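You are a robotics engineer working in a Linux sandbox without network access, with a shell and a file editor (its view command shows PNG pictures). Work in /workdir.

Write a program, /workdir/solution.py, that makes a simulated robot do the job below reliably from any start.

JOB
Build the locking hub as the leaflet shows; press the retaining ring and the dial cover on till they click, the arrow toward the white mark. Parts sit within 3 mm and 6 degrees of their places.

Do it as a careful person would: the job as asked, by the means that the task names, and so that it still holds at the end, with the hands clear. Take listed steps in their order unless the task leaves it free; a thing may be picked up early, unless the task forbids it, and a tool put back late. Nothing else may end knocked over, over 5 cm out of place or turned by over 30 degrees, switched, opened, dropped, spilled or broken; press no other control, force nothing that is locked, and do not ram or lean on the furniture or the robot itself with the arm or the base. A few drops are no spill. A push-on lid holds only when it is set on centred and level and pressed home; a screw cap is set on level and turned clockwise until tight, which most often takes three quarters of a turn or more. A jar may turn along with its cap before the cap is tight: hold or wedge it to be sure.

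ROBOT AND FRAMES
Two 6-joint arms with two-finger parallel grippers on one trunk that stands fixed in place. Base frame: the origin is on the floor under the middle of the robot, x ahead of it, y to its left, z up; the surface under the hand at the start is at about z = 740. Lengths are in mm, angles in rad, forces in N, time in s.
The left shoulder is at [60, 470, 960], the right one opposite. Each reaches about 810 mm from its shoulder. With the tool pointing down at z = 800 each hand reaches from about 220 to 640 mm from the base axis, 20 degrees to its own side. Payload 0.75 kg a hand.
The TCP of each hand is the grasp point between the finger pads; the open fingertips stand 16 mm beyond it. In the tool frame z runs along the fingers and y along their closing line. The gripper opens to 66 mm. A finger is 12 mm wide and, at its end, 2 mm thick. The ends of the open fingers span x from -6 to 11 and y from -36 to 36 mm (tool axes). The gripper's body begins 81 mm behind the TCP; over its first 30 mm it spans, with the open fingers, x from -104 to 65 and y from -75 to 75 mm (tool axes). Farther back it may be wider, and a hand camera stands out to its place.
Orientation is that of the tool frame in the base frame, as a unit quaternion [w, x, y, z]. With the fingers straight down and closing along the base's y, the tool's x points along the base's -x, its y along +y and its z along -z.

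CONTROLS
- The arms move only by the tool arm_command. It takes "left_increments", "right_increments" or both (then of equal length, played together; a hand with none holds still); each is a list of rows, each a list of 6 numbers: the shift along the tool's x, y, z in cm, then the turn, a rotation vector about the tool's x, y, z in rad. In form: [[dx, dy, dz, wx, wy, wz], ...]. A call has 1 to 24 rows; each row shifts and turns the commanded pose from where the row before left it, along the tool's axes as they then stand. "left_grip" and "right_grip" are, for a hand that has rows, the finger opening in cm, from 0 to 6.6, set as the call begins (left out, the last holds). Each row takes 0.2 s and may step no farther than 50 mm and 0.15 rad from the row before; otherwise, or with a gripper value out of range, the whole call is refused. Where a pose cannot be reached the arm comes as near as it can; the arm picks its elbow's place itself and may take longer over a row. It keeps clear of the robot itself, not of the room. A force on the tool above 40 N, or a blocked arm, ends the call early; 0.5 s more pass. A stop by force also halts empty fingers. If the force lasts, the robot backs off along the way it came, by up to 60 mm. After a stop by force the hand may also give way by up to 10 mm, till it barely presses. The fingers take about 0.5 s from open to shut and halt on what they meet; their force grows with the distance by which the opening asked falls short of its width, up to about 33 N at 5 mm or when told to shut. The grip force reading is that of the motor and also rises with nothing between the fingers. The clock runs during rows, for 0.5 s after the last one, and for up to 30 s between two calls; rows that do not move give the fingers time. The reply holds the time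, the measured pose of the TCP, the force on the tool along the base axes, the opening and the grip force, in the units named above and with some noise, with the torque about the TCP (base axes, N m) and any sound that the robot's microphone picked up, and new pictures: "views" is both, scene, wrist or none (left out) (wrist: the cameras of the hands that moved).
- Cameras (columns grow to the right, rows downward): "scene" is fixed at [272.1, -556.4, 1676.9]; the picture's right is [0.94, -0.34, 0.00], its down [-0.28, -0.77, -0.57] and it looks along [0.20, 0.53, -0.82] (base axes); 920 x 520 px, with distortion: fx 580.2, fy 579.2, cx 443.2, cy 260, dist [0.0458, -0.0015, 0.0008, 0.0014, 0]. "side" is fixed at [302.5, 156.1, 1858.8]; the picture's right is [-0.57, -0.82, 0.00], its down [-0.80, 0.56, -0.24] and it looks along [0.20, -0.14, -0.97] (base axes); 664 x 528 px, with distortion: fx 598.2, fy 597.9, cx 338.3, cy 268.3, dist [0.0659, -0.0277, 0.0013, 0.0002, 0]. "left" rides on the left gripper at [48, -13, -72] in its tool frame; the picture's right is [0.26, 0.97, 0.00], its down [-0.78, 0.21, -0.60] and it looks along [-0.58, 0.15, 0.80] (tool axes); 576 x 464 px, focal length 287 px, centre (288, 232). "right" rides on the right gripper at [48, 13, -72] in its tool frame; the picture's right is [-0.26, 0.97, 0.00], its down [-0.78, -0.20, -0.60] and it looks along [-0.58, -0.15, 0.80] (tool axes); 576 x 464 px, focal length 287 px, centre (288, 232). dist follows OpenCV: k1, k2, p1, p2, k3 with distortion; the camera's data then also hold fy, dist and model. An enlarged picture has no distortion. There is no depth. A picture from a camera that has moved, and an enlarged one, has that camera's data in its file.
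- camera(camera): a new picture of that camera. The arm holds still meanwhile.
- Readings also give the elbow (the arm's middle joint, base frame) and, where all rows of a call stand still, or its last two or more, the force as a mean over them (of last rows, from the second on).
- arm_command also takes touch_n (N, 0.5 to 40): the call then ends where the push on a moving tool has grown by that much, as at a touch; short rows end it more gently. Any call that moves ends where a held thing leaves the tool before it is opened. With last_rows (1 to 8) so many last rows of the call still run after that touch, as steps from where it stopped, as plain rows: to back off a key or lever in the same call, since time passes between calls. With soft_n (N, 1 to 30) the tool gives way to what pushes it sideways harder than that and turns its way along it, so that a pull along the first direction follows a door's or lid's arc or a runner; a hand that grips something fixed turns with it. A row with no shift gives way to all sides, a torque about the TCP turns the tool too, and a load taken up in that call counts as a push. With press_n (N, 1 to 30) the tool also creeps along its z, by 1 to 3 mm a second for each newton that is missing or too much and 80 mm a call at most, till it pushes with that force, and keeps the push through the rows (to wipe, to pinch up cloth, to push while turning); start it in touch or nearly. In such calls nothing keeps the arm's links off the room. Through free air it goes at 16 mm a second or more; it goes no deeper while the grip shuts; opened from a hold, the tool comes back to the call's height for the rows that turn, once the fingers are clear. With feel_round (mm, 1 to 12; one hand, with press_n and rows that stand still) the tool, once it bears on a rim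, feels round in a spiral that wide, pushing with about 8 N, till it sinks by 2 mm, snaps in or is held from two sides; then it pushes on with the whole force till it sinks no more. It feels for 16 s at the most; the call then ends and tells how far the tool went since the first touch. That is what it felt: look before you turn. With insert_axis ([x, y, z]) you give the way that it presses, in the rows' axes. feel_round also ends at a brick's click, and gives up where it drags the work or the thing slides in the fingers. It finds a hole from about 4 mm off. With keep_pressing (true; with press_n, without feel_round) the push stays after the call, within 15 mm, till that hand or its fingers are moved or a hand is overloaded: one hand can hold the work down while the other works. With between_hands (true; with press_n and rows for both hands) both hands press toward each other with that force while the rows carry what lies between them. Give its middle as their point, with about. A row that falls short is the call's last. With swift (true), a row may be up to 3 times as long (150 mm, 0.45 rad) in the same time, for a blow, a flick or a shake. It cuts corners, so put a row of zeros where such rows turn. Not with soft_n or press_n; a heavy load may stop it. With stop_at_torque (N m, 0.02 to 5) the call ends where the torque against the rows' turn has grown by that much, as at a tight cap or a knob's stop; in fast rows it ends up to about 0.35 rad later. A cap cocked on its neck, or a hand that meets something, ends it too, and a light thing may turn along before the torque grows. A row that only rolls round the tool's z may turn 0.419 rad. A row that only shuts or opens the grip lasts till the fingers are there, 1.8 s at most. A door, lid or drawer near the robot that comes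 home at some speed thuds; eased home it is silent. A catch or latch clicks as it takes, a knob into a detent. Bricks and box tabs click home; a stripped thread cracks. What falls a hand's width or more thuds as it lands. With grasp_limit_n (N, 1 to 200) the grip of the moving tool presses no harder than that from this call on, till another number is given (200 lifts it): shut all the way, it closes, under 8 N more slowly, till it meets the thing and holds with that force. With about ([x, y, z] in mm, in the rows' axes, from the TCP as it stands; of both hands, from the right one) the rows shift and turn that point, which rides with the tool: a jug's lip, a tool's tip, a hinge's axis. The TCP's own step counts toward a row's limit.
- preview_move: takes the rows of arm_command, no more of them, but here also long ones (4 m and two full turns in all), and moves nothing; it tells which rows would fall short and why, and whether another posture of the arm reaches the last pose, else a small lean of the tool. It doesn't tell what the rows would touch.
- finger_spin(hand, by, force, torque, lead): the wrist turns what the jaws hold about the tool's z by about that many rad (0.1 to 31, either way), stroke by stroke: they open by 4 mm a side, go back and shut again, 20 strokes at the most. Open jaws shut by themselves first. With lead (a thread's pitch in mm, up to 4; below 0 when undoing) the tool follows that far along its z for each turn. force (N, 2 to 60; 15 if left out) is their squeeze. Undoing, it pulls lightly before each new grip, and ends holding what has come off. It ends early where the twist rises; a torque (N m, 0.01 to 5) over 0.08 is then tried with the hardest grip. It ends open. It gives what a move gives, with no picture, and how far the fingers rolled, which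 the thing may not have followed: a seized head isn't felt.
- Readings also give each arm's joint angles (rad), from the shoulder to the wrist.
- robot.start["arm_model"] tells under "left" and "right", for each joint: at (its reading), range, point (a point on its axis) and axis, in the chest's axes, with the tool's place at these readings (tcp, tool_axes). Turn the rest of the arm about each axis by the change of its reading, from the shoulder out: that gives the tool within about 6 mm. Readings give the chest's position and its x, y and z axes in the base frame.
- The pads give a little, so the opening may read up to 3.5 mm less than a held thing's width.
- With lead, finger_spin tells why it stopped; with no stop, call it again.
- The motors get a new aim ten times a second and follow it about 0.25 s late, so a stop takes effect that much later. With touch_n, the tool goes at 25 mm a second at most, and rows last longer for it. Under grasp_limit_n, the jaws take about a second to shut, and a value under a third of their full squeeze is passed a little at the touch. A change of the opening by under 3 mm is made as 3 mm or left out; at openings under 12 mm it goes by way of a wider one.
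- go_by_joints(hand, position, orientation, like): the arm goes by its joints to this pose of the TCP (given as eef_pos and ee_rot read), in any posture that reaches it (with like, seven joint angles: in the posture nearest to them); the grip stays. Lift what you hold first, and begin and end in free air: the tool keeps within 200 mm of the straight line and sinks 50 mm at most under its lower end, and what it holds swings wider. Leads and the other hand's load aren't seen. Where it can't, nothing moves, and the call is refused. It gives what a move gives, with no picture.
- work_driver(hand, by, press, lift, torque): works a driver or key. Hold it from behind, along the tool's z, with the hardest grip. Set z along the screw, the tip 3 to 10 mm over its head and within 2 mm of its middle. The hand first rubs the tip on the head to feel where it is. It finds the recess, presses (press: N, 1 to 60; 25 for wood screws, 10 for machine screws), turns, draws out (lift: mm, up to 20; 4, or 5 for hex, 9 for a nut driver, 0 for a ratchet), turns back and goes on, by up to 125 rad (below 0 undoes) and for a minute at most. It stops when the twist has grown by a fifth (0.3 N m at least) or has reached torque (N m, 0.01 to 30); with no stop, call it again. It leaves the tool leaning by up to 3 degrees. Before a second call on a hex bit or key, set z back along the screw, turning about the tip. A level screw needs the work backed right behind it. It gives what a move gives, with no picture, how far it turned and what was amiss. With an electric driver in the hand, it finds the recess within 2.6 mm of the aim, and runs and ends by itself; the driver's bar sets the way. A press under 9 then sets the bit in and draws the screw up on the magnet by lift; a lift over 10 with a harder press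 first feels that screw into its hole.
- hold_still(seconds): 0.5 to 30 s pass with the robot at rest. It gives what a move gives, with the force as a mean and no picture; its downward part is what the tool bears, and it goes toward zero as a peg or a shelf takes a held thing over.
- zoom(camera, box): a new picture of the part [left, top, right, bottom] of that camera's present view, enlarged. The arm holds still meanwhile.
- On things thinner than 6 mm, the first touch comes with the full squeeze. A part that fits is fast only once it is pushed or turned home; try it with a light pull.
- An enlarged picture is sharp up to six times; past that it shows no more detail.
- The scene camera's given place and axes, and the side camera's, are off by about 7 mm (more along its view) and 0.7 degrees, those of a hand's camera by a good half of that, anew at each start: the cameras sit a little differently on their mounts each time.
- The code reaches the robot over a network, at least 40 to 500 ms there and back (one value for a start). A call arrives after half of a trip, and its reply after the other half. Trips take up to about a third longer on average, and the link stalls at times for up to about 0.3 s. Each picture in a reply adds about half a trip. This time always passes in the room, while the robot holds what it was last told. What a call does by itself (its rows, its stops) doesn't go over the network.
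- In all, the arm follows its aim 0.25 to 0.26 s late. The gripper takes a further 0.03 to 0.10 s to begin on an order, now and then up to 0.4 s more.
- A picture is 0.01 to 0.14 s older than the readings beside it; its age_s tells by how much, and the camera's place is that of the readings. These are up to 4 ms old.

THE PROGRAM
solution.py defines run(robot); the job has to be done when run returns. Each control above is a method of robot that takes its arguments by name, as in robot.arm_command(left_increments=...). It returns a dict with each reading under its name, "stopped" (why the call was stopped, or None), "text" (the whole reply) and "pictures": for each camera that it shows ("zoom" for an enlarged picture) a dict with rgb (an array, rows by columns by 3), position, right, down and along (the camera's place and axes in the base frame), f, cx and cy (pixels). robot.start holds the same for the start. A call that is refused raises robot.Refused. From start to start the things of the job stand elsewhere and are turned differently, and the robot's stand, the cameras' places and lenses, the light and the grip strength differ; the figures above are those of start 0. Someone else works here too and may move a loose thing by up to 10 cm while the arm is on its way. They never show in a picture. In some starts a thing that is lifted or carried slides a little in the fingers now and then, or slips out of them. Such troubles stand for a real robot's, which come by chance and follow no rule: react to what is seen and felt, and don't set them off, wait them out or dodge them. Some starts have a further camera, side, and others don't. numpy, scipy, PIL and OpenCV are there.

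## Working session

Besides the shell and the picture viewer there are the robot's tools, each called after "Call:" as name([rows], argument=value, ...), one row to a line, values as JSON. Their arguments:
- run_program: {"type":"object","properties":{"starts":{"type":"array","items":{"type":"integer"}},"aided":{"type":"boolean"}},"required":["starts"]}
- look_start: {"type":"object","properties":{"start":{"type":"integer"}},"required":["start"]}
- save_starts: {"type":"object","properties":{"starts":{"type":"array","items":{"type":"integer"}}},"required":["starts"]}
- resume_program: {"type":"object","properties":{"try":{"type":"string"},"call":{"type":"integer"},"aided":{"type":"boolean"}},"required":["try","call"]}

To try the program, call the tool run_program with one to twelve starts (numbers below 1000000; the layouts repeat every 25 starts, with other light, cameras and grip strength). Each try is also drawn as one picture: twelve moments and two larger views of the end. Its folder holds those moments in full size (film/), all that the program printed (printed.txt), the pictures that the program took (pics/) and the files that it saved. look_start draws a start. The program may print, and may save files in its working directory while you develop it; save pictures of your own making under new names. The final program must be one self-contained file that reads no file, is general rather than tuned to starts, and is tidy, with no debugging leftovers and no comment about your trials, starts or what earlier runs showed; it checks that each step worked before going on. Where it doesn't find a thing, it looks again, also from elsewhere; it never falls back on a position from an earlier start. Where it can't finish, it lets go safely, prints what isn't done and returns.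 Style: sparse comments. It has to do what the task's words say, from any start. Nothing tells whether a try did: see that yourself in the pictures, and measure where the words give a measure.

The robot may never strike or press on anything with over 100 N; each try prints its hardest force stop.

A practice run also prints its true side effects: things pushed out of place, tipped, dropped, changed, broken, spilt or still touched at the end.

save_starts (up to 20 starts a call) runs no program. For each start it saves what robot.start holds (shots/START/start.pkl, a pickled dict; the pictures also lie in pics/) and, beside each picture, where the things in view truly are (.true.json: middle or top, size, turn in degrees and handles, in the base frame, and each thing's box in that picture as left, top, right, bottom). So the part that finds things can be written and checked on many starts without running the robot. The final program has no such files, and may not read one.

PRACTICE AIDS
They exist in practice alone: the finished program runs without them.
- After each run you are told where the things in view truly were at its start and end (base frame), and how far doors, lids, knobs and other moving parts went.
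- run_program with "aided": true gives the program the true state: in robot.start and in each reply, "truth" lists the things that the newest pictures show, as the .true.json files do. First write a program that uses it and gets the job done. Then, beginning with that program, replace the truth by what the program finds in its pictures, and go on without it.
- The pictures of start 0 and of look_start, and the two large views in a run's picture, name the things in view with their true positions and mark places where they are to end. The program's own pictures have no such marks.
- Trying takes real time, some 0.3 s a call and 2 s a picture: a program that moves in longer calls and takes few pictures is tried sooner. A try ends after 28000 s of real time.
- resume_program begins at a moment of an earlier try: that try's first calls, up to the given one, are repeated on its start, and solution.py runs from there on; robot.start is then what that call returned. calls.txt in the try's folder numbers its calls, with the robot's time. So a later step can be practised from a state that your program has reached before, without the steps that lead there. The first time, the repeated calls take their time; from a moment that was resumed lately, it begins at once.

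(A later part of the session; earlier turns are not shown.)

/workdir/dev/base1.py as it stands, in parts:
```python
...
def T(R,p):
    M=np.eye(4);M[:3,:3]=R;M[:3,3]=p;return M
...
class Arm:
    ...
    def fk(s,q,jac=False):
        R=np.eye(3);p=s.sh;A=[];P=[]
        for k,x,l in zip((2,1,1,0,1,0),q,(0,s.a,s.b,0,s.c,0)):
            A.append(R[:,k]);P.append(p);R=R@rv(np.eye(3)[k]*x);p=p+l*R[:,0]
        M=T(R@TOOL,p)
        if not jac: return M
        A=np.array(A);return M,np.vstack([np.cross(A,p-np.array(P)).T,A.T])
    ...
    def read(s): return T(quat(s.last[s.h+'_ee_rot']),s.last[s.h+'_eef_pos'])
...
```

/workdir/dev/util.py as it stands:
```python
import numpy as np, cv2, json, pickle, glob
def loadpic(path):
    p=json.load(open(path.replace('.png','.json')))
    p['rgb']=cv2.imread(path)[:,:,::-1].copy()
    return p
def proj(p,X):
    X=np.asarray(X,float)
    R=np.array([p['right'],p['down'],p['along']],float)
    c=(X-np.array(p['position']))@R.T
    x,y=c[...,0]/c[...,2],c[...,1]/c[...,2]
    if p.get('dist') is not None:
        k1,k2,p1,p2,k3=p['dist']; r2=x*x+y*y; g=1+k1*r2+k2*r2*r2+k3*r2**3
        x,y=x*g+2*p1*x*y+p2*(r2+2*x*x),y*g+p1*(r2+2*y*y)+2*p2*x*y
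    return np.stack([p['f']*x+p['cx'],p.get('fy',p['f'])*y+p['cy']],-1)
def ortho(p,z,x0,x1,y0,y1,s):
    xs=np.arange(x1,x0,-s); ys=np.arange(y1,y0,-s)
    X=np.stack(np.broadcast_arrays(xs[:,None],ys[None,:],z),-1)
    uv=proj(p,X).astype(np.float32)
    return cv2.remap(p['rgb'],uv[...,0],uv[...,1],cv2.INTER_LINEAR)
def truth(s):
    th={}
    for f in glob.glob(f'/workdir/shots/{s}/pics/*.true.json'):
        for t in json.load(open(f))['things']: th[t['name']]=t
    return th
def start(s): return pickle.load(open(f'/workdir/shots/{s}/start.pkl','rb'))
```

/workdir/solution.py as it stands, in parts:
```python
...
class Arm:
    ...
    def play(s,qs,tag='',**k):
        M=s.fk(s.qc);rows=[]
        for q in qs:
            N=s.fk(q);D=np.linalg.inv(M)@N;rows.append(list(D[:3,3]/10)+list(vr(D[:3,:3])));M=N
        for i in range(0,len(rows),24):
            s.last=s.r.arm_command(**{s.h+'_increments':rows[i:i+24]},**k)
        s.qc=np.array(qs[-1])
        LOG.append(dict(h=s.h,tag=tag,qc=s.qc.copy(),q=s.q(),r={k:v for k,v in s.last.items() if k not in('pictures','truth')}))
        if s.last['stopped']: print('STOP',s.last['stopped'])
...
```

View /workdir/pics/m.png

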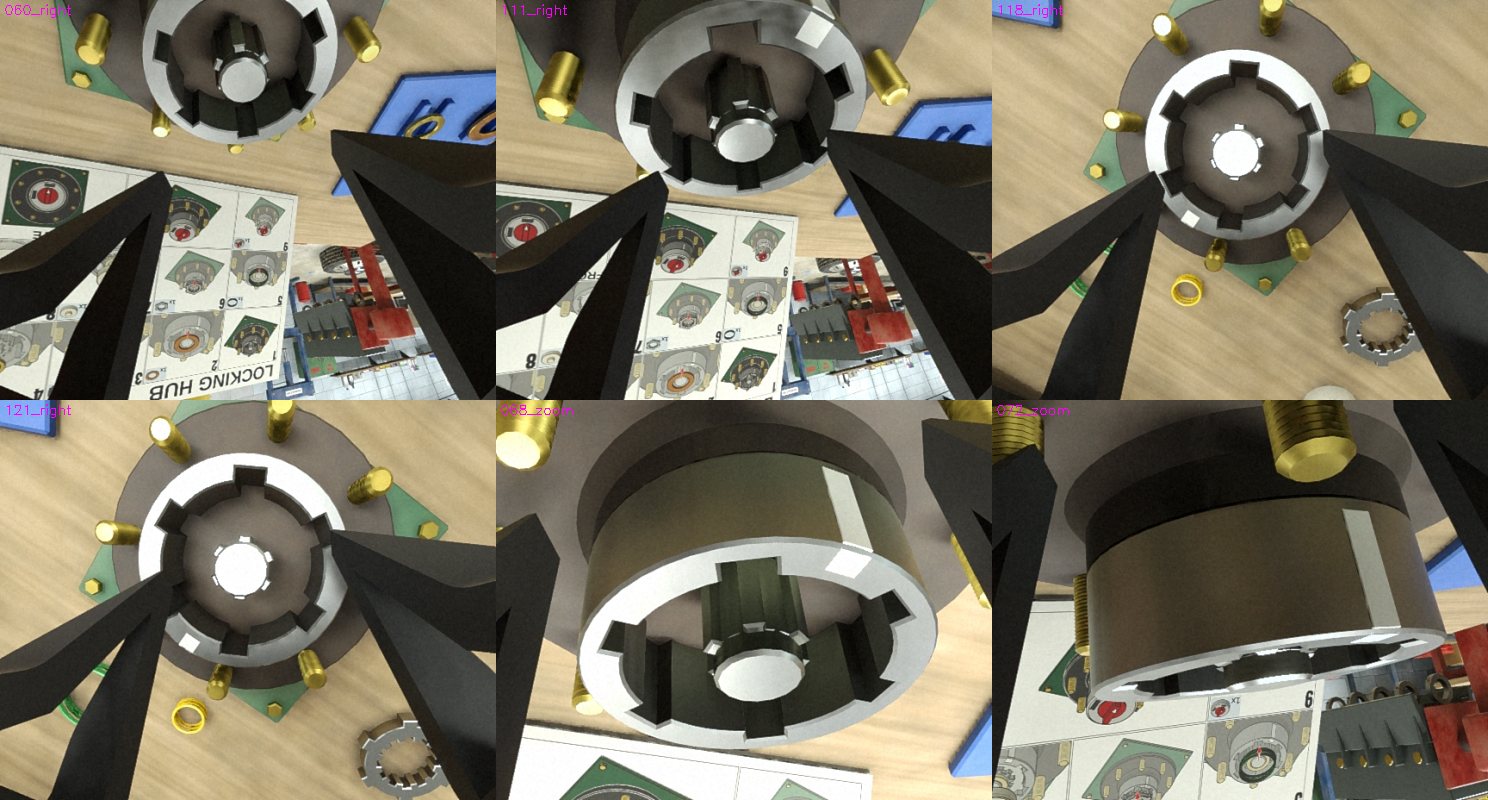

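View /workdir/pics/m2.png

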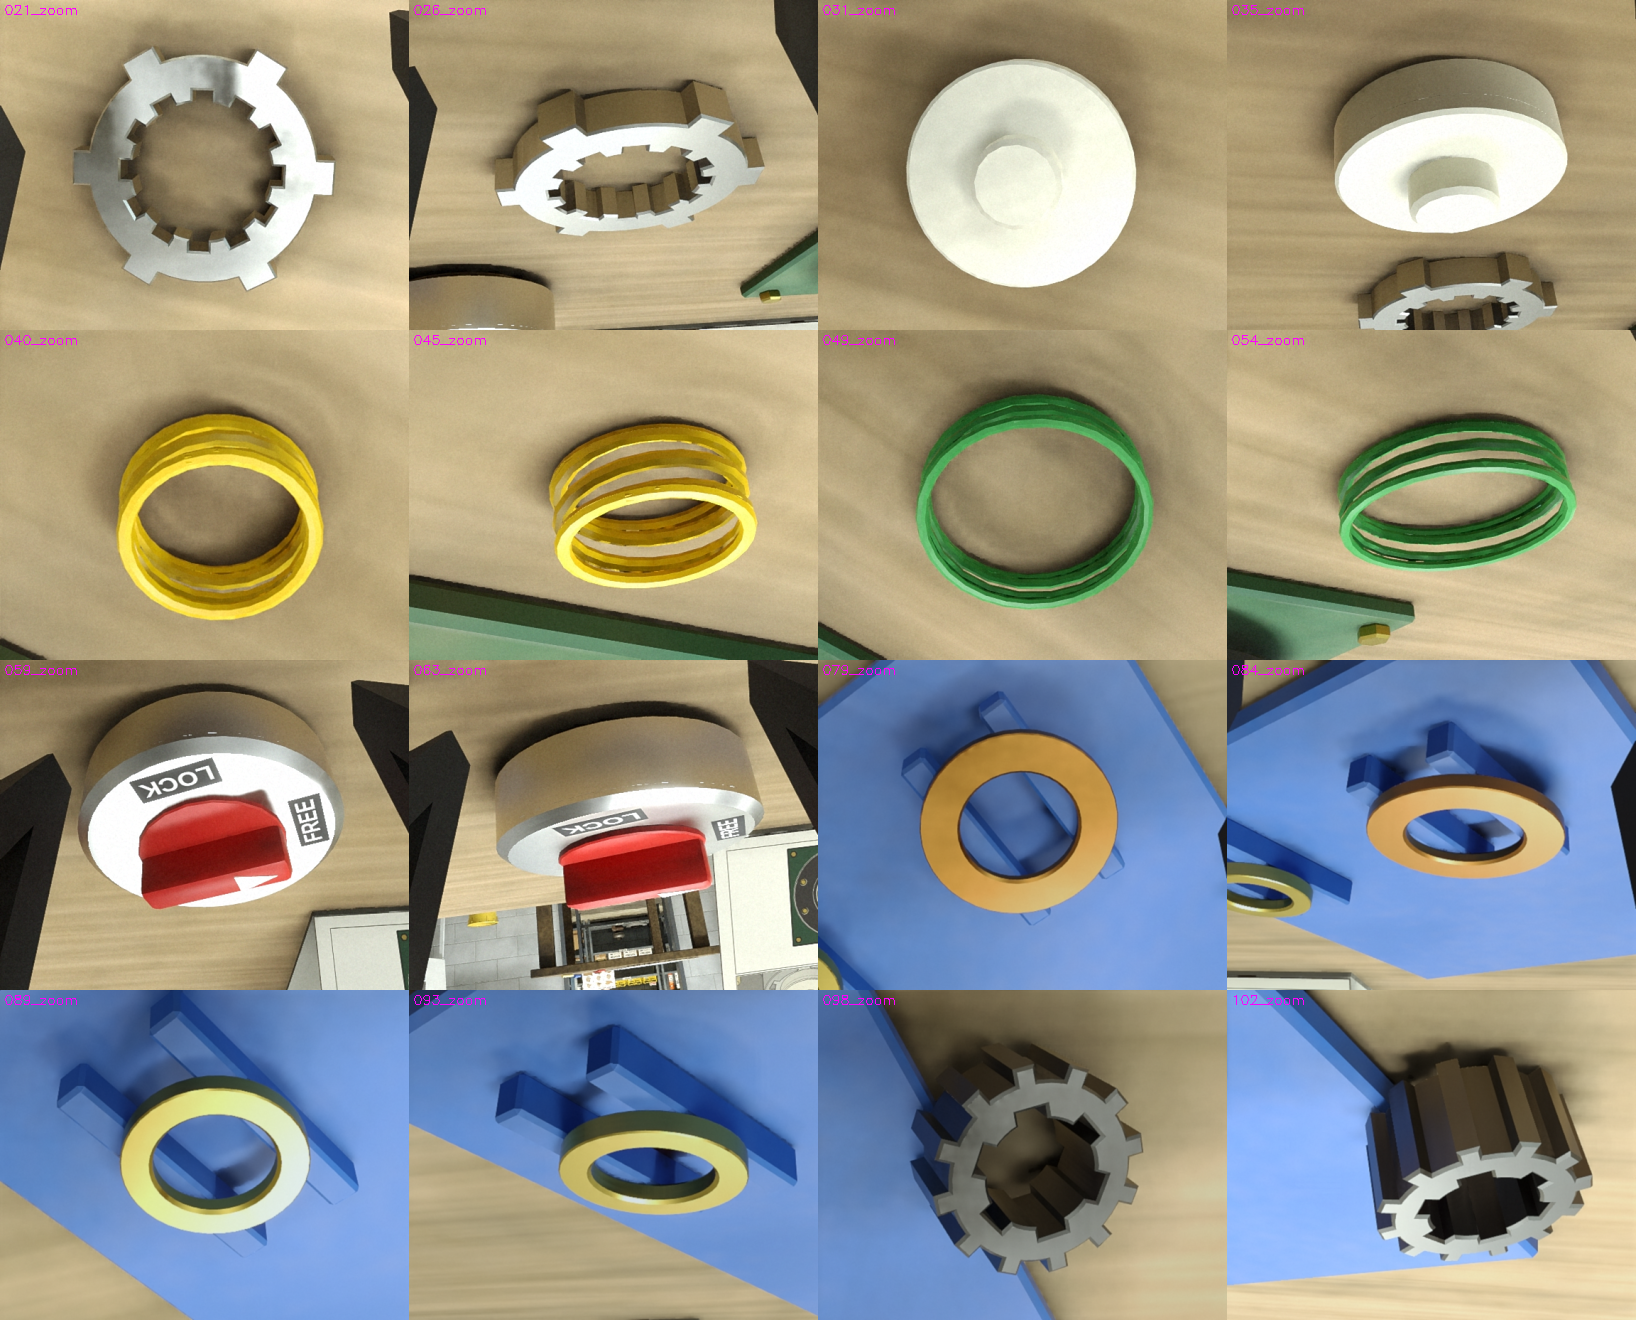

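```bash
cd /workdir/dev; cat e3.py; ls ../runs/007_start0; python3 -c "
from util import *
s=start(0)
print(s['arm_model']['right']['range'], s.keys())
print(s['text'][:1500])
"; cat > k1.py <<'E'
exec(open('base1.py').read())
from util import start
import glob
for s in range(3):
    L=pickle.load(open(glob.glob(f'/workdir/runs/007_start{s}/*.pkl')[0],'rb'))
    for h in ('right','left'):
        a=Arm(None,h,start(s));E=[];Tq=[]
        for l in L:
            if l['h']!=h: continue
            M,J=a.fk(l['q'],True);w=np.r_[np.array(l['r'][h+'_ft_force']),np.array(l['r'][h+'_moment'])*1000]
            Tq.append(J.T@w/1000);E.append(l['qc']-l['q'])
        if not E: continue
        E=np.array(E);Tq=np.array(Tq)
        print(s,h,len(E),[ (np.polyfit(E[:,j],Tq[:,j],1).round(2).tolist(),round(np.corrcoef(E[:,j],Tq[:,j])[0,1],2)) for j in range(6)])
E
python3 k1.py
```

```text
def run(robot):
    R=Arm(robot,'right');L=Arm(robot,'left')
    L.go(L.orient([300,400,1000],0))
    for A,sg in ((R,1),(L,-1)):
      for P,lean in [([350,-400*sg,900],0),([450,-200*sg,880],0),([520,-80*sg,900],22)]:
        A.go(A.orient(P,lean)); q0=A.qc.copy()
        b=np.array([.02,.06,.04,.04,.04,.03])
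        for sgn in (np.array([1,1,1,1,1,1]),np.array([1,-1,1,-1,-1,1])):
          for d in (1,0.8,0.6,0.4,0.2,0,-.2,-.4,-.6,-.8,-1,-.8,-.6,-.4,-.2,0,.2,.4,.6,.8,1):
            A.goj(q0+d*b*sgn,tag='sweep')
      A.go(A.orient([300,-400*sg,1000],0))
    pickle.dump(LOG,open('log.pkl','wb'))
calls.txt
film
film.png
log.pkl
pics
printed.txt
solution.py
[[-3.05433, 3.05433], [-1.81514, 1.22173], [0.0, 0.0], [0.03491, 3.10669], [-3.05433, 3.05433], [-1.8326, 2.19911], [-3.05433, 3.05433]] dict_keys(['stopped', 'text', 'time_s', 'left_eef_pos', 'left_ee_rot', 'left_ft_force', 'left_moment', 'left_width', 'left_gripper_force', 'left_joint angles', 'left_elbow', 'right_eef_pos', 'right_ee_rot', 'right_ft_force', 'right_moment', 'right_width', 'right_gripper_force', 'right_joint angles', 'right_elbow', 'chest position', 'chest axes', 'pictures', 'arm_model'])
time_s: 0.0
left_eef_pos: [268.7, 111.0, 1085.5]
left_ee_rot: [-0.003, 0.0, 1.0, 0.004]
left_ft_force: [1.8, -1.0, 0.3]
left_moment: [0.01, 0.0, 0.0]
left_width: 66.0
left_gripper_force: 0.1
left_joint angles: [1.044, 0.209, 0.0, 1.213, 0.002, 1.73, 1.044]
left_elbow: [121.1, 366.0, 1241.1]
right_eef_pos: [277.9, -83.9, 1058.1]
right_ee_rot: [-0.004, 0.0, 1.0, -0.005]
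right_ft_force: [-0.1, 0.1, 0.4]
right_moment: [-0.02, 0.01, 0.0]
right_width: 66.0
right_gripper_force: 0.1
right_joint angles: [1.058, 0.307, 0.0, 1.164, 0.0, 1.684, 1.056]
right_elbow: [131.8, -341.8, 1228.2]
chest position: [-0.0, -0.1, 960.0]
chest axes: [[1.0, 0.0, 0.0], [0.0, 1.0, 0.0], [0.0, 0.0, 1.0]]
0 right 130 [([-26.48, 0.04], np.float64(-0.37)), ([-23.54, 0.1], np.float64(-0.42)), ([-176.71, 0.23], np.float64(-0.76)), ([-2.02, -0.02], np.float64(-0.1)), ([51.28, -0.05], np.float64(0.3)), ([-0.6, 0.01], np.float64(-0.14))]
0 left 131 [([-26.18, -0.07], np.float64(-0.38)), ([-26.0, 0.07], np.float64(-0.49)), ([-126.72, -0.07], np.float64(-0.64)), ([-4.55, 0.05], np.float64(-0.21)), ([52.84, -0.03], np.float64(0.37)), ([-0.81, -0.01], np.float64(-0.12))]
1 right 130 [([-21.44, 0.03], np.float64(-0.26)), ([-24.19, 0.04], np.float64(-0.43)), ([-217.38, -0.0], np.float64(-0.86)), ([-5.19, -0.05], np.float64(-0.28)), ([69.0, 0.04], np.float64(0.39)), ([-0.47, 0.0], np.float64(-0.09))]
1 left 131 [([-30.7, -0.05], np.float64(-0.4)), ([-20.14, 0.1], np.float64(-0.4)), ([-196.61, -0.07], np.float64(-0.79)), ([-0.55, 0.01], np.float64(-0.03)), ([73.73, -0.02], np.float64(0.47)), ([-0.42, -0.0], np.float64(-0.08))]
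2 right 130 [([-41.89, 0.03], np.float64(-0.44)), ([-20.61, 0.14], np.float64(-0.42)), ([-148.54, 0.17], np.float64(-0.66)), ([-3.64, -0.0], np.float64(-0.2)), ([49.14, -0.04], np.float64(0.31)), ([-0.47, -0.0], np.float64(-0.06))]
2 left 131 [([-32.41, -0.03], np.float64(-0.4)), ([-24.94, 0.13], np.float64(-0.48)), ([-141.68, -0.16], np.float64(-0.64)), ([-2.19, 0.03], np.float64(-0.09)), ([38.58, -0.08], np.float64(0.26)), ([-0.64, -0.0], np.float64(-0.12))]
```

```bash
cd /workdir/dev; mkdir -p src; cat > src/p0.py <<'E'
"""Builds the locking hub. Lengths are in mm, angles in rad, poses are 4 x 4 matrices in the base frame."""
import cv2
import numpy as np
from numpy.linalg import inv, norm
from scipy.spatial.transform import Rotation

DEG = np.pi / 180
UP = np.array([0.0, 0.0, 1.0])


class Failed(Exception):
    pass


def pose(at=(0, 0, 0), turn=(0, 0, 0)):
    m = np.eye(4)
    m[:3, :3] = cv2.Rodrigues(np.array(turn, float))[0]
    m[:3, 3] = at
    return m


def spin(angle):
    return pose(turn=(0, 0, angle))


def rotvec(m):
    return Rotation.from_matrix(m[:3, :3]).as_rotvec()


def apply(m, points):
    return np.asarray(points, float) @ m[:3, :3].T + m[:3, 3]


def raised(m, height):
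    return pose((0, 0, height)) @ m


def wrap(angle, period=2 * np.pi):
    return (angle + period / 2) % period - period / 2


def heading(m):
    return np.arctan2(m[1, 0] - m[0, 1], m[0, 0] + m[1, 1])


def tilt(m):
    return np.arccos(np.clip(m[2, 2], -1, 1))


def level(m):
    return pose(m[:3, 3], (0, 0, heading(m)))


def between(a, b, t):
    m = a @ pose(turn=t * rotvec(inv(a) @ b))
    m[:3, 3] = a[:3, 3] + t * (b[:3, 3] - a[:3, 3])
    return m

E
cat > src/p1.py <<'E'

class Arm:
    """Kinematics and motion of one arm. Friction makes each joint trail its aim, so the aim is set ahead by that much."""

    AXES = (2, 1, 1, 0, 1, 0)
    FLANGE = pose(turn=(0, np.pi / 2, 0))

    def __init__(self, robot, side):
        self.robot, self.side = robot, side
        model = robot.start['arm_model'][side]
        joints = np.array(model['point']) + robot.start['chest position']
        tcp = np.array(model['tcp']) + robot.start['chest position']
        self.shoulder = joints[1]
        self.links = (0, norm(joints[3] - joints[1]), norm(joints[5] - joints[3]), 0, norm(tcp - joints[5]), 0)
        self.read(robot.start)
        self.aim = self.q.copy()
        self.way = np.zeros(6)

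    def forward(self, q):
        """Tool pose, Jacobian and joint places."""
        m, axes, places = pose(self.shoulder), [], []
        for axis, angle, length in zip(self.AXES, q, self.links):
            axes.append(m[:3, axis])
            places.append(m[:3, 3])
            m = m @ pose(turn=np.eye(3)[axis] * angle) @ pose((length, 0, 0))
        axes, places = np.array(axes), np.array(places)
        return m @ self.FLANGE, np.vstack([np.cross(axes, m[:3, 3] - places).T, axes.T]), places

    def inverse(self, goal):
        """Joint angles for a tool pose; a pose that is too far gives a stretched elbow."""
        _, upper, fore, _, hand, _ = self.links
        d = goal[:3, 3] - hand * goal[:3, 2] - self.shoulder
        bend = np.arccos(np.clip((d @ d - upper ** 2 - fore ** 2) / (2 * upper * fore), -1, 1))
        waist = np.arctan2(d[1], d[0])
        pitch = -np.arctan2(d[2], norm(d[:2])) - np.arctan2(fore * np.sin(bend), upper + fore * np.cos(bend))
        w = inv(spin(waist) @ pose(turn=(0, pitch + bend, 0))) @ goal @ self.FLANGE.T
        return np.array([waist, pitch, bend, np.arctan2(w[1, 0], -w[2, 0]), np.arccos(np.clip(w[0, 0], -1, 1)),
                         np.arctan2(w[0, 1], w[0, 2])])

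    def read(self, reply):
        self.reply = reply
        w, x, y, z = reply[self.side + '_ee_rot']
        tool = pose(reply[self.side + '_eef_pos'], Rotation.from_quat([x, y, z, w]).as_rotvec())
        q = self.inverse(tool)
        q[2] = max(q[2], 0.05)
        for _ in range(4):
            m, jacobian, places = self.forward(q)
            elbow = np.zeros((3, 6))
            elbow[:, :2] = np.cross(jacobian[3:, :2].T, places[2] - self.shoulder).T
            a = np.vstack([jacobian[:3], 120 * jacobian[3:], elbow])
            b = np.r_[tool[:3, 3] - m[:3, 3], 120 * rotvec(tool @ inv(m)), reply[self.side + '_elbow'] - places[2]]
            q = q + np.linalg.lstsq(a, b, rcond=None)[0]
        self.q = q
        self.tool = self.forward(q)[0]
        self.width = reply[self.side + '_width']
        self.force = np.array(reply[self.side + '_ft_force'])

    def lag(self, q, way):
        """How far the aim of each joint lies ahead of it while it moves in the given way."""
        arm = norm(self.forward(q)[2][4, :2] - self.shoulder[:2])
        lifting = 0.005 + 0.000063 * arm
        return way * np.array([0.003, 0.014 if way[1] > 0 else lifting, 0.009, 0.002, 0.0065, 0.002])

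    def send(self, aims, grip=None, **options):
        rows, m = [], self.forward(self.aim)[0]
        for aim in aims:
            start, goal = m, self.forward(aim)[0]
            step = inv(start) @ goal
            count = int(max(norm(step[:3, 3]) / 48, norm(rotvec(step)) / 0.14)) + 1
            for i in range(1, count + 1):
                n = between(start, goal, i / count)
                step, m = inv(m) @ n, n
                rows.append(np.r_[step[:3, 3] / 10, rotvec(step)].tolist())
        if grip is not None:
            options[self.side + '_grip'] = float(np.clip(grip, 0, 66)) / 10
        for i in range(0, len(rows), 24):
            self.read(self.robot.arm_command(**{self.side + '_increments': rows[i:i + 24]}, **options))
            if self.reply['stopped']:
                break
        self.aim = np.array(aims[-1])

    def follow(self, path, free=True, **options):
        """Runs through joint positions. In free air, where the joints end tells where their aim lies."""
        before, last, aim, aims = self.q, self.q, self.aim, []
        way, known = self.way, self.way != 0
        for q in path:
            step = q - last
            moving = abs(step) > 0.0005
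            now = np.where(moving, np.sign(step), way)
            known = known & (now == way)
            width = self.lag(q, np.ones(6)) - self.lag(q, -np.ones(6))
            ahead = q + self.lag(q, now) - now * width * 0.1 * ~known
            pushed = np.where(now * (ahead - aim - step) > 0, ahead, aim + step + now * width * 0.05 * ~known)
            aim = np.where(moving, ahead if len(path) > 1 else pushed, aim)
            aims.append(aim)
            last, way = np.where(moving, q, last), now
        self.send(aims, **options)
        moved = way * (self.q - before) > 0.0008
        moved |= abs(self.q - before) > 0.01
        self.way = np.where(moved, way, self.way * (way == self.way))
        if free:
            self.aim = np.where(moved, self.q + self.lag(self.q, way), self.aim)

    def line(self, *goals, step=25, **options):
        path, m = [], self.tool
        for goal in goals:
            count = int(max(norm(goal[:3, 3] - m[:3, 3]) / step, norm(rotvec(inv(m) @ goal)) * 200 / step)) + 1
            path += [self.inverse(between(m, goal, i / count)) for i in range(1, count + 1)]
            m = goal
        self.follow(path, **options)

    def miss(self, goal):
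        return norm(goal[:3, 3] - self.tool[:3, 3]) + 60 * norm(rotvec(inv(self.tool) @ goal))

    def settle(self, goal, within=0.8, tries=4):
        for _ in range(tries):
            if self.miss(goal) < within:
                break
            self.line(goal)

    def grip(self, width, **options):
        self.send([self.aim], grip=width, **options)

    def facing(self, at, lean, swing=0.0):
        """Tool pose at a place, leaning away from the shoulder, with the camera on the near side."""
        d = np.subtract(at, self.shoulder)
        return pose(at, (0, 0, np.arctan2(d[1], d[0]) + swing)) @ pose(turn=(0, np.pi - lean, 0))

E
cat > e4.py <<'E'
np.set_printoptions(precision=1,suppress=True,linewidth=170)
def run(robot):
    R=Arm(robot,'right');L=Arm(robot,'left')
    L.line(L.facing([300,400,1000],0),step=40)
    rng=np.random.default_rng(0)
    for P,lean in [([560,-130,900],20),([400,-350,880],0)]:
        R.line(R.facing(P,lean*DEG),step=40)
        for i in range(8):
            G=pose(rng.normal(0,[2,2,2] if i%2 else [8,8,8]))@R.facing(P,lean*DEG)@pose(turn=rng.normal(0,.01,3)) if i%2==0 else pose(rng.normal(0,1,3))@R.tool
            s=''
            for k in range(4):
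                R.line(G);s+=' %.1f'%R.miss(G)
            print(s,(R.q-R.inverse(G))*1000,R.force)
    P=np.array([600,-560,800.]);G=R.facing(P,15*DEG)
    R.line(raised(G,100),G,grip=0);R.settle(G)
    for z in (775,765,760,755,750,745,740,730):
        R.line(raised(G,z-800),free=False);print(z,R.tool[:3,3]-P,R.force,R.reply['stopped'])
    print(R.reply['text'])
    for f in (10,20,30,30):
        R.send([R.aim]*12,press_n=f,insert_axis=list(-R.tool[2,:3]));print(f,R.tool[:3,3]-P,R.force,R.reply['stopped'],'|',R.reply['text'].split('chest axes')[-1][50:],R.reply['time_s'])
    print(R.reply['text'])
    R.line(G,free=False);print(R.tool[:3,3]-P,R.force)
    R.line(raised(G,20));print(R.tool[:3,3]-P,R.force)
    R.settle(G);print(R.tool[:3,3]-P,R.force)
    R.line(raised(G,-50),free=False);q0=R.q.copy();a0=R.aim.copy();J=R.forward(q0)[1]
    K=np.array([100,60,150,50,80,20.])*1000
    for f in (5,10,15,20,25,30,35):
        R.send([a0+J.T@[0,0,-f,0,0,0]/K]);R.send([R.aim]*3);print(f,R.tool[:3,3]-P,R.force,R.reply['right_moment'],(R.aim-R.q)*1000,(R.q-q0)*1000,R.reply['stopped'])
    R.send([a0]);R.line(G);print(R.tool[:3,3]-P,R.force)
E
cat src/p0.py src/p1.py e4.py > ../solution.py; python3 -c "
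from util import *
for s in range(3): print({k:v.get('centre',v.get('middle')) for k,v in truth(s).items()})"
```

```text
{'thrust washer': [539.0, 275.0, 762.0], 'drive gear': [576.0, 364.0, 759.0], 'return spring': [374.0, -4.0, 747.0], 'dial spring': [412.0, -87.0, 746.0], 'clutch ring': [498.0, -266.0, 746.0], 'cam cup': [380.0, -301.0, 753.0], 'retaining ring': [577.0, 193.0, 762.0], 'dial cover': [651.0, -325.0, 766.0]}
{'thrust washer': [538.0, 194.0, 762.0], 'drive gear': [413.0, -60.0, 753.0], 'return spring': [602.0, 124.0, 757.0], 'dial spring': [414.0, -241.0, 746.0], 'clutch ring': [640.0, -363.0, 746.0], 'cam cup': [333.0, -391.0, 753.0], 'retaining ring': [491.0, 117.0, 762.0], 'dial cover': [617.0, -504.0, 766.0], 'parts board': [562.0, 127.0, 750.0]}
{'thrust washer': [486.0, 193.0, 762.0], 'drive gear': [638.0, 89.0, 759.0], 'return spring': [365.0, -49.0, 747.0], 'dial spring': [453.0, -337.0, 746.0], 'clutch ring': [590.0, -312.0, 746.0], 'cam cup': [355.0, -214.0, 753.0], 'retaining ring': [453.0, 109.0, 762.0], 'dial cover': [537.0, -441.0, 766.0], 'parts board': [521.0, 131.0, 750.0]}
```

Call:
run_program(starts=[0])

```text
start 0: the program ran to its end; ended at 111 s after 107 calls; force stops 5, the hardest at 43 N; side effects: none; picture: runs/008_start0/film.png
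truly, at the start (base frame, mm): thrust washer middle [539.0, 275.0, 762.0], turned -65.0 degrees; drive gear middle [576.0, 364.0, 759.0], turned -170.0 degrees; return spring middle [374.0, -4.0, 747.0], turned -129.0 degrees; dial spring middle [412.0, -87.0, 746.0], turned -127.0 degrees; clutch ring middle [498.0, -266.0, 746.0], turned 100.0 degrees; cam cup middle [380.0, -301.0, 753.0], turned -125.0 degrees; retaining ring middle [577.0, 193.0, 762.0], turned -65.0 degrees; dial cover middle [651.0, -325.0, 766.0], turned -162.0 degrees
truly, at the end (base frame, mm): thrust washer middle [539.0, 275.0, 762.0], turned -65.0 degrees; drive gear middle [576.0, 364.0, 759.0], turned -170.0 degrees; return spring middle [374.0, -4.0, 747.0], turned -129.0 degrees; dial spring middle [412.0, -87.0, 746.0], turned -127.0 degrees; clutch ring middle [498.0, -266.0, 746.0], turned 100.0 degrees; cam cup middle [380.0, -301.0, 753.0], turned -125.0 degrees; retaining ring middle [577.0, 193.0, 762.0], turned -65.0 degrees; dial cover middle [651.0, -325.0, 766.0], turned -162.0 degrees; parts board middle [608.0, 257.0, 750.0], turned -65.0 degrees
 force on the tool passed its limit at 40 N (the readings are from after the stop); the commanded pose is now the measured one |  [-0.0003, 0.0002, 1.0]]
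stops so far: 3, the hardest at 40 N
stopped in row 7 (right hand): the force on the tool passed its limit at 40 N (the readings are from after the stop); the commanded pose is now the measured one 85.5
time_s: 85.5
left_eef_pos: [299.8, 399.1, 999.6]
left_ee_rot: [0.0, 0.14, 0.99, -0.004]
left_ft_force: [-1.3, 1.1, -1.1]
left_mean force: [-0.67, -0.09, -0.68]
left_moment: [0.03, -0.11, 0.02]
left_width: 66.0
left_gripper_force: 0.2
left_joint angles: [0.281, -0.339, 0.0, 2.122, 0.007, 1.358, -0.002]
left_elbow: [17.9, 482.1, 1263.0]
right_eef_pos: [614.4, -561.6, 758.8]
right_ee_rot: [0.167, 0.085, 0.982, -0.011]
right_ft_force: [-2.1, 0.3, 6.7]
right_mean force: [-11.27, 2.31, 14.01]
right_moment: [-0.05, -0.01, -0.02]
right_width: 0.0
right_gripper_force: 1.1
right_joint angles: [-0.166, 0.796, 0.0, 1.419, 0.007, 0.592, 0.003]
right_elbow: [313.0, -511.7, 1127.0]
right joints allow a turn about the tool's z of: [2.967, -2.967]
chest position: [-0.1, 0.2, 960.1]
chest axes: [[1.0, 0.0001, 0.0003], [-0.0001, 1.0, -0.0002], [-0.0003, 0.0002, 1.0]]
stops so far: 3, the hardest at 40 N
stopped in row 7 (right hand): the force on the tool passed its limit at 40 N (the readings are from after the stop); the commanded pose is now the measured one
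[ 6.6 -1.  34.1] [ 0.4 -0.3 -3.5]
[ 5.3 -0.6 43.4] [-9.3  2.6  0.1]
[0.1 1.9 1.3] [11.4 -2.7 -4. ]
5 [  0.2   2.4 -42.6] [-12.3   2.5  30. ] [0.12, 0.64, 0.0] [ -6.3  70.8  -0.5  -4.3 -15.5 -10.7] [ 0.3  2.6 -2.3 -3.1 -1.2  2.5] None
10 [  0.2   2.4 -42. ] [-5.4  1.3  9.1] [-0.03, 0.23, 0.01] [ -5.2 118.4   7.7  -9.1 -11.9  -6.4] [-0.8  0.6 -0.8  1.6 -1.5 -1.8] None
15 [  0.1   2.3 -42.1] [-2.8 -0.2 18.4] [0.11, 0.39, -0.03] [ -5.5 163.8  16.9  -6.7  -7.5  -8.4] [-0.5  0.7 -0.2 -0.8 -2.7  0.2] None
20 [  0.3   2.4 -42.6] [-9.   1.  31.3] [0.05, 0.05, -0.03] [ -5.5 207.7  28.4  -7.9  -4.8  -7.5] [-0.4  2.4 -2.   0.3 -2.1 -0.6] None
25 [  0.    2.7 -42. ] [-4.1  1.3  8.5] [-0.05, 0.02, -0.01] [ -5.3 255.   37.2 -10.7  -3.3  -7.6] [-0.7  0.6 -1.   3.1 -0.4 -0.6] None
30 [  0.3   2.6 -42.1] [-3.1  1.2 15.8] [0.08, 0.24, 0.0] [ -5.7 298.5  51.   -8.6  -4.5  -9.5] [-0.3  2.7 -5.1  0.9  4.   1.3] None
35 [  0.5   2.4 -42.7] [-10.6   1.4  30.8] [0.03, 0.01, 0.0] [ -5.8 342.2  62.5  -7.2  -1.8 -10.8] [-0.1  4.5 -6.9 -0.6  4.6  2.6] None
[ 26.9  -3.9 153.5] [-10.3   0.7  -2.4]
```

```bash
cd /workdir; cut -c1-330 runs/008_start0/printed.txt | head -70; tail -45 runs/008_start0/calls.txt | cut -c1-200
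```

```text
 2.2 1.2 2.1 3.6 [-0.1 -7.7  3.   1.6  5.3 -3.1] [-0.6 -0.1 -4.4]
 2.3 1.6 2.5 1.2 [ 0.5 -1.7  2.7 -4.2  1.1 -1.4] [-9.3 -7.3 -0.1]
 3.4 1.8 4.5 3.4 [ 0.6  3.1  0.7 -1.   5.2 -1.9] [1.6 0.1 1.4]
 3.0 2.3 1.2 0.8 [ 1.5  4.4 -7.7 -3.9  7.7  3.5] [-6.3 -4.2  0.6]
 6.0 2.0 2.5 3.9 [ -1.2   2.6 -17.6   3.7  17.   -2.8] [ 1.2 -0.6 -3.6]
 2.8 2.7 3.9 3.1 [  2.    3.9 -15.5   1.9  13.4   1.4] [-12.6  -8.1  -1.3]
 2.3 1.1 1.0 2.2 [-0.2  2.  -3.9  4.2 -4.  -1.9] [-3.6 -2.6  1.5]
 1.4 2.9 1.6 1.5 [ -0.    3.7 -10.6  -4.6  11.1   2.4] [-10.   -7.7  -0.9]
 4.1 1.5 1.4 1.6 [-1.3  4.3 -2.4  5.1 -0.7  0.9] [ 5.9  3.7 -2.4]
 2.0 1.3 0.9 1.1 [-2.3 -0.9 -1.8  5.5  3.3 -9.3] [ 7.4  3.3 -1.7]
 1.2 1.7 1.5 2.3 [-0.8  2.1  2.2  0.2  2.3 -0.5] [-6.8 -2.3 -0.6]
 1.8 0.9 2.4 1.6 [ 1.   0.1 -0.3 -0.3  6.6  1.1] [-6.7 -3.4 -0.6]
 2.8 1.9 1.2 0.5 [-2.1  2.3 -2.5  3.9  3.9 -3.8] [ 7.1  1.1 -1.5]
 2.2 0.7 0.9 1.1 [ 0.6 -3.2  4.8 -1.6 -4.4  7.8] [ 4.   1.4 -2.6]
 2.1 2.2 2.8 2.5 [-1.8 -1.4 -3.2 -4.9 10.1  2.4] [ 7.4  2.2 -2.6]
 1.9 1.7 0.8 1.4 [ 4.   3.8 -3.3 -3.   2.7  7.6] [-5.7 -3.7  1.7]
775 [ -3.4  -1.5 -24.6] [ 2.8 -0.4  2.6] None
765 [ -3.7   0.7 -38.4] [-7.2  0.7  2. ] None
760 [ -0.    0.5 -41.2] [-9.4  1.2  2. ] None
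755 [  1.3   0.2 -41.8] [-10.4   1.1   6.8] None
750 [  2.   -0.1 -42. ] [-16.9   4.1  16.7] None
745 [  3.4   0.5 -41.7] [-0.4  0.3  6.9] stopped in row 1 (right hand): the force on the tool passed its limit at 40 N (the readings are from after the stop); the commanded pose is now the measured one
740 [  5.1  -0.2 -42.3] [-11.2   2.7  18.9] None
730 [  5.4  -0.2 -41.7] [0.8 0.9 9.9] None
time_s: 76.0
left_eef_pos: [299.8, 399.1, 999.6]
left_ee_rot: [0.0, 0.14, 0.99, -0.004]
left_ft_force: [-0.4, -0.1, -0.8]
left_moment: [-0.02, -0.12, 0.01]
left_width: 66.0
left_gripper_force: 0.1
left_joint angles: [0.281, -0.339, 0.0, 2.122, 0.007, 1.358, -0.002]
left_elbow: [17.9, 482.1, 1263.0]
right_eef_pos: [605.4, -560.2, 758.3]
right_ee_rot: [0.144, 0.084, 0.986, -0.011]
right_ft_force: [0.8, 0.9, 9.9]
right_moment: [0.1, 0.33, -0.02]
right_width: 0.0
right_gripper_force: 0.2
right_joint angles: [-0.164, 0.791, 0.0, 1.419, 0.002, 0.642, 0.005]
right_elbow: [312.1, -512.0, 1129.1]
right joints allow a turn about the tool's z of: [2.967, -2.967]
chest position: [-0.2, 0.2, 960.1]
chest axes: [[1.0, 0.0, 0.0004], [0.0, 1.0, -0.0003], [-0.0004, 0.0003, 1.0]]
stops so far: 1, the hardest at 40 N
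10 [  8.4  -1.  -41.7] [-8.2  0.7 13.6] None | 04, 0.0002, 1.0]]
stops so far: 1, the hardest at 40 N 79.0
20 [  8.6  -1.2 -42. ] [-19.8   3.2  22.6] None | 08, 0.0005, 1.0]]
stops so far: 1, the hardest at 40 N 82.1
30 [ 10.   -1.2 -41.5] [-2.6 -0.3  8. ] stopped in row 5 (right hand): the force on the tool passed its limit at 40 N (the readings are from after the stop); the commanded pose is now the measured one |  [-0.0003, 0.0002, 1.0]]
stops so far: 2, the hardest at 40 N
stopped in row 5 (right hand): the force on the tool passed its limit at 40 N (the readings are from after the stop); the commanded pose is now the measured one 83.6
30 [ 14.6  -1.5 -41.3] [-2.1  0.3  6.7] stopped in row 7 (right hand): the force on the tool passed its limit at 40 N (the readings are from after the stop); the commanded pose is now the measured one |  [-0.0003, 0.0002, 1.0]]
stops so far: 3, the hardest at 40 N
stopped in row 7 (right hand): the force on the tool passed its limit at 40 N (the readings are from after the stop); the commanded pose is now the measured one 85.5
time_s: 85.5
left_eef_pos: [299.8, 399.1, 999.6]
left_ee_rot: [0.0, 0.14, 0.99, -0.004]
left_ft_force: [-1.3, 1.1, -1.1]
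left_mean force: [-0.67, -0.09, -0.68]
left_moment: [0.03, -0.11, 0.02]
left_width: 66.0
left_gripper_force: 0.2
left_joint angles: [0.281, -0.339, 0.0, 2.122, 0.007, 1.358, -0.002]
left_elbow: [17.9, 482.1, 1263.0]
right_eef_pos: [614.4, -561.6, 758.8]
right_ee_rot: [0.167, 0.085, 0.982, -0.011]
right_ft_force: [-2.1, 0.3, 6.7]
right_mean force: [-11.27, 2.31, 14.01]
right_moment: [-0.05, -0.01, -0.02]
63 57.7 s arm_command
64 58.5 s arm_command
65 59.4 s arm_command
66 60.2 s arm_command
67 61.1 s arm_command
68 65.1 s arm_command
69 66.0 s arm_command
70 66.8 s arm_command
71 67.6 s arm_command
72 68.5 s arm_command
73 69.5 s arm_command
74 70.4 s arm_command
75 71.2 s arm_command
76 72.0 s arm_command
77 72.9 s arm_command
78 74.0 s arm_command
79 74.9 s arm_command
80 76.0 s arm_command
81 79.0 s arm_command
82 82.1 s arm_command
83 83.6 s arm_command
84 85.5 s arm_command
85 86.7 s arm_command
86 87.6 s arm_command
87 88.6 s arm_command
88 89.6 s arm_command
89 90.5 s arm_command
90 91.3 s arm_command
91 92.6 s arm_command
92 93.4 s arm_command
93 94.7 s arm_command
94 95.7 s arm_command
95 96.9 s arm_command
96 97.8 s arm_command
97 99.0 s arm_command
98 99.8 s arm_command
99 101.0 s arm_command
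100 102.1 s arm_command
101 103.4 s arm_command
102 104.2 s arm_command
103 105.5 s arm_command
104 106.3 s arm_command
105 107.6 s arm_command
106 109.2 s arm_command
107 111.0 s arm_command
```

```bash
cd /workdir/dev
cat > e5.py <<'E'
import pickle
np.set_printoptions(precision=1,suppress=True,linewidth=170)
def run(robot):
    R=Arm(robot,'right');L=Arm(robot,'left');log=[]
    L.line(L.facing([300,400,1000],0),step=40)
    rng=np.random.default_rng(0)
    def snd(aims,tag):
        R.send(aims);log.append((tag,R.aim.copy(),R.q.copy()))
    for P,lean in [([560,-130,900],22),([400,-350,880],0)]:
        G0=R.facing(P,lean*DEG);q0=R.inverse(G0)
        snd([R.aim+(q0-R.aim)*t for t in np.linspace(.1,1,10)],'go')
        way=np.sign(R.inverse(raised(G0,-5))-q0+1e-6);print(way,(R.inverse(raised(G0,-5))-q0)*1000)
        for back,n in((.006,1),(.006,3),(.015,3)):
          E=[]
          for i in range(8):
            G=pose(rng.normal(0,1.5,3))@G0@pose(turn=rng.normal(0,.005,3));q=R.inverse(G)
            a0=q+R.lag(q,-way)-way*back;a1=q+R.lag(q,way)
            snd([a0,a0]+[a1-way*back*(n-1-k)/max(1,n-1) for k in range(n)],'uni')
            E.append(np.r_[R.tool[:3,3]-G[:3,3],(R.q-q)*1000])
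          print(back,n,np.mean(E,0),np.std(E,0).round(2).tolist())
        for i in range(1,13):
            q=R.inverse(raised(G,-i*1.5));snd([q+R.lag(q,way)],'desc');print(R.tool[:3,3]-G[:3,3]+[0,0,i*1.5],(R.q-q)*1000)
        for i in range(3):
            snd([R.aim]*5,'wait');print('w',(R.q-q)*1000)
    pickle.dump(log,open('log.pkl','wb'))
E
cat src/p0.py src/p1.py e5.py > ../solution.py
```

```text
(no output)
```

Call:
run_program(starts=[0])

```text
start 0: the program ran to its end; ended at 112 s after 81 calls; force stops 0; side effects: none; picture: runs/009_start0/film.png
truly, at the start (base frame, mm): thrust washer middle [539.0, 275.0, 762.0], turned -65.0 degrees; drive gear middle [576.0, 364.0, 759.0], turned -170.0 degrees; return spring middle [374.0, -4.0, 747.0], turned -129.0 degrees; dial spring middle [412.0, -87.0, 746.0], turned -127.0 degrees; clutch ring middle [498.0, -266.0, 746.0], turned 100.0 degrees; cam cup middle [380.0, -301.0, 753.0], turned -125.0 degrees; retaining ring middle [577.0, 193.0, 762.0], turned -65.0 degrees; dial cover middle [651.0, -325.0, 766.0], turned -162.0 degrees
truly, at the end (base frame, mm): thrust washer middle [539.0, 275.0, 762.0], turned -65.0 degrees; drive gear middle [576.0, 364.0, 759.0], turned -170.0 degrees; return spring middle [374.0, -4.0, 747.0], turned -129.0 degrees; dial spring middle [412.0, -87.0, 746.0], turned -127.0 degrees; clutch ring middle [498.0, -266.0, 746.0], turned 100.0 degrees; cam cup middle [380.0, -301.0, 753.0], turned -125.0 degrees; retaining ring middle [577.0, 193.0, 762.0], turned -65.0 degrees; dial cover middle [651.0, -325.0, 766.0], turned -162.0 degrees; parts board middle [608.0, 257.0, 750.0], turned -65.0 degrees
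[ 1.  1.  1.  1. -1.  1.] [  0.    4.8   8.5  -0.  -13.2  -0. ]
0.006 1 [-1.9  0.4 -4.3 -0.4  3.   7.7 10.1 -4.2 -4.2] [1.65, 1.82, 1.67, 4.35, 5.31, 8.06, 4.15, 4.95, 7.02]
0.006 3 [-1.5 -0.1 -4.6 -1.3  4.3  5.7  9.6 -2.2 -3.7] [0.86, 1.09, 1.42, 2.65, 3.48, 4.08, 3.76, 3.87, 4.24]
0.015 3 [-1.3 -0.5 -3.5 -1.6  2.   7.   8.1 -3.1 -3.9] [0.41, 0.65, 1.22, 1.16, 2.03, 5.71, 1.73, 5.52, 1.92]
[-2.3  0.4 -3.7] [ 1.2  1.2  9.   5.8 -4.2  3. ]
[-1.8  0.7 -2.5] [0.6 1.8 3.8 7.9 0.1 1.5]
[-2.   0.4 -2.8] [ 0.7  1.   6.3  6.6 -1.5  2.2]
[-2.3  0.2 -3.6] [-0.5  1.2  8.5 11.  -3.1 -1.2]
[-1.9  0.5 -2.4] [-0.9  1.6  3.8 12.5  1.  -2.2]
[-1.9  0.6 -2.8] [-0.8  0.7  7.4 12.6 -4.  -2.3]
[-2.1  0.6 -3.3] [ 0.9  2.5  5.1  7.2 -0.9  2.2]
[-1.6  0.9 -3.3] [-0.   3.1  4.6 10.7 -3.5 -0.5]
[-1.8  0.7 -2.8] [-0.2  1.5  5.8 10.6 -2.9 -0.6]
[-2.   0.6 -3.4] [-0.5  2.1  6.6 11.9 -3.2 -1.7]
[-2.5  0.1 -3.5] [-0.6  0.2 10.2 11.8 -4.  -1.8]
[-2.6  0.1 -3.4] [-0.6 -1.1 12.5 11.9 -6.2 -1.9]
w [-0.6 -1.1 12.5 11.9 -6.2 -1.9]
w [-0.6 -1.1 12.5 11.9 -6.2 -1.9]
w [-0.6 -1.1 12.5 11.9 -6.2 -1.9]
[ 1.  1.  1.  1. -1.  1.] [  0.    9.3   6.5   0.  -15.9  -0. ]
0.006 1 [ -1.8  -0.4  -0.6  -5.5  -3.1   6.8  13.4  -2.1 -13. ] [1.1, 1.27, 0.47, 3.56, 3.44, 4.56, 1.52, 2.95, 3.9]
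0.006 3 [ -1.8   0.8  -2.1  -3.    1.8   5.9  14.9  -4.5 -11.4] [0.41, 0.52, 0.84, 1.48, 3.19, 2.32, 1.37, 2.46, 3.35]
0.015 3 [ -2.1   0.7  -2.2  -2.    1.2   7.2  12.6  -5.2 -10.5] [1.28, 0.66, 0.71, 2.07, 4.06, 4.62, 2.76, 2.99, 4.34]
[-2.6  1.1 -1.3] [-0.2 -2.8  9.5 12.  -6.2 -6.3]
[-2.8  0.9 -1.7] [-0.6 -1.9  9.9 12.4 -5.6 -7. ]
[-2.9  1.1 -1.5] [ 1.5 -1.2  7.9  8.9 -2.5 -2.9]
[-2.7  1.2 -1.4] [ 0.1 -1.3  7.7 12.1 -2.7 -6.2]
[-2.6  1.  -1.9] [-0.1  0.1  7.6 11.1 -3.9 -5.8]
[-2.8  1.  -1.4] [-0.6 -2.8  9.9 12.8 -5.7 -7.5]
[-2.8  1.1 -1.4] [ 0.7 -2.2  9.1 10.8 -5.  -5. ]
[-2.5  1.2 -1.7] [ 0.3 -1.1  8.7 11.7 -5.9 -6. ]
[-2.6  0.9 -1.6] [-1.2 -1.8  9.3 13.4 -5.9 -6.6]
[-3.1  0.9 -1.5] [-0.9 -3.9 12.2 14.  -8.  -6.7]
[-2.7  1.6 -2. ] [ 1.1  0.3  7.9 12.9 -5.2 -6.1]
[-3.1  1.7 -1.9] [ 1.6 -2.  11.2 13.3 -8.9 -5.9]
w [ 1.6 -2.  11.5 13.3 -9.4 -5.9]
w [ 1.6 -2.  11.5 13.3 -9.4 -5.9]
w [ 1.6 -2.  11.5 13.3 -9.4 -5.9]
```

```bash
cd /workdir; cat runs/009_start0/printed.txt
```

```text
[ 1.  1.  1.  1. -1.  1.] [  0.    4.8   8.5  -0.  -13.2  -0. ]
0.006 1 [-1.9  0.4 -4.3 -0.4  3.   7.7 10.1 -4.2 -4.2] [1.65, 1.82, 1.67, 4.35, 5.31, 8.06, 4.15, 4.95, 7.02]
0.006 3 [-1.5 -0.1 -4.6 -1.3  4.3  5.7  9.6 -2.2 -3.7] [0.86, 1.09, 1.42, 2.65, 3.48, 4.08, 3.76, 3.87, 4.24]
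0.015 3 [-1.3 -0.5 -3.5 -1.6  2.   7.   8.1 -3.1 -3.9] [0.41, 0.65, 1.22, 1.16, 2.03, 5.71, 1.73, 5.52, 1.92]
[-2.3  0.4 -3.7] [ 1.2  1.2  9.   5.8 -4.2  3. ]
[-1.8  0.7 -2.5] [0.6 1.8 3.8 7.9 0.1 1.5]
[-2.   0.4 -2.8] [ 0.7  1.   6.3  6.6 -1.5  2.2]
[-2.3  0.2 -3.6] [-0.5  1.2  8.5 11.  -3.1 -1.2]
[-1.9  0.5 -2.4] [-0.9  1.6  3.8 12.5  1.  -2.2]
[-1.9  0.6 -2.8] [-0.8  0.7  7.4 12.6 -4.  -2.3]
[-2.1  0.6 -3.3] [ 0.9  2.5  5.1  7.2 -0.9  2.2]
[-1.6  0.9 -3.3] [-0.   3.1  4.6 10.7 -3.5 -0.5]
[-1.8  0.7 -2.8] [-0.2  1.5  5.8 10.6 -2.9 -0.6]
[-2.   0.6 -3.4] [-0.5  2.1  6.6 11.9 -3.2 -1.7]
[-2.5  0.1 -3.5] [-0.6  0.2 10.2 11.8 -4.  -1.8]
[-2.6  0.1 -3.4] [-0.6 -1.1 12.5 11.9 -6.2 -1.9]
w [-0.6 -1.1 12.5 11.9 -6.2 -1.9]
w [-0.6 -1.1 12.5 11.9 -6.2 -1.9]
w [-0.6 -1.1 12.5 11.9 -6.2 -1.9]
[ 1.  1.  1.  1. -1.  1.] [  0.    9.3   6.5   0.  -15.9  -0. ]
0.006 1 [ -1.8  -0.4  -0.6  -5.5  -3.1   6.8  13.4  -2.1 -13. ] [1.1, 1.27, 0.47, 3.56, 3.44, 4.56, 1.52, 2.95, 3.9]
0.006 3 [ -1.8   0.8  -2.1  -3.    1.8   5.9  14.9  -4.5 -11.4] [0.41, 0.52, 0.84, 1.48, 3.19, 2.32, 1.37, 2.46, 3.35]
0.015 3 [ -2.1   0.7  -2.2  -2.    1.2   7.2  12.6  -5.2 -10.5] [1.28, 0.66, 0.71, 2.07, 4.06, 4.62, 2.76, 2.99, 4.34]
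[-2.6  1.1 -1.3] [-0.2 -2.8  9.5 12.  -6.2 -6.3]
[-2.8  0.9 -1.7] [-0.6 -1.9  9.9 12.4 -5.6 -7. ]
[-2.9  1.1 -1.5] [ 1.5 -1.2  7.9  8.9 -2.5 -2.9]
[-2.7  1.2 -1.4] [ 0.1 -1.3  7.7 12.1 -2.7 -6.2]
[-2.6  1.  -1.9] [-0.1  0.1  7.6 11.1 -3.9 -5.8]
[-2.8  1.  -1.4] [-0.6 -2.8  9.9 12.8 -5.7 -7.5]
[-2.8  1.1 -1.4] [ 0.7 -2.2  9.1 10.8 -5.  -5. ]
[-2.5  1.2 -1.7] [ 0.3 -1.1  8.7 11.7 -5.9 -6. ]
[-2.6  0.9 -1.6] [-1.2 -1.8  9.3 13.4 -5.9 -6.6]
[-3.1  0.9 -1.5] [-0.9 -3.9 12.2 14.  -8.  -6.7]
[-2.7  1.6 -2. ] [ 1.1  0.3  7.9 12.9 -5.2 -6.1]
[-3.1  1.7 -1.9] [ 1.6 -2.  11.2 13.3 -8.9 -5.9]
w [ 1.6 -2.  11.5 13.3 -9.4 -5.9]
w [ 1.6 -2.  11.5 13.3 -9.4 -5.9]
w [ 1.6 -2.  11.5 13.3 -9.4 -5.9]
```

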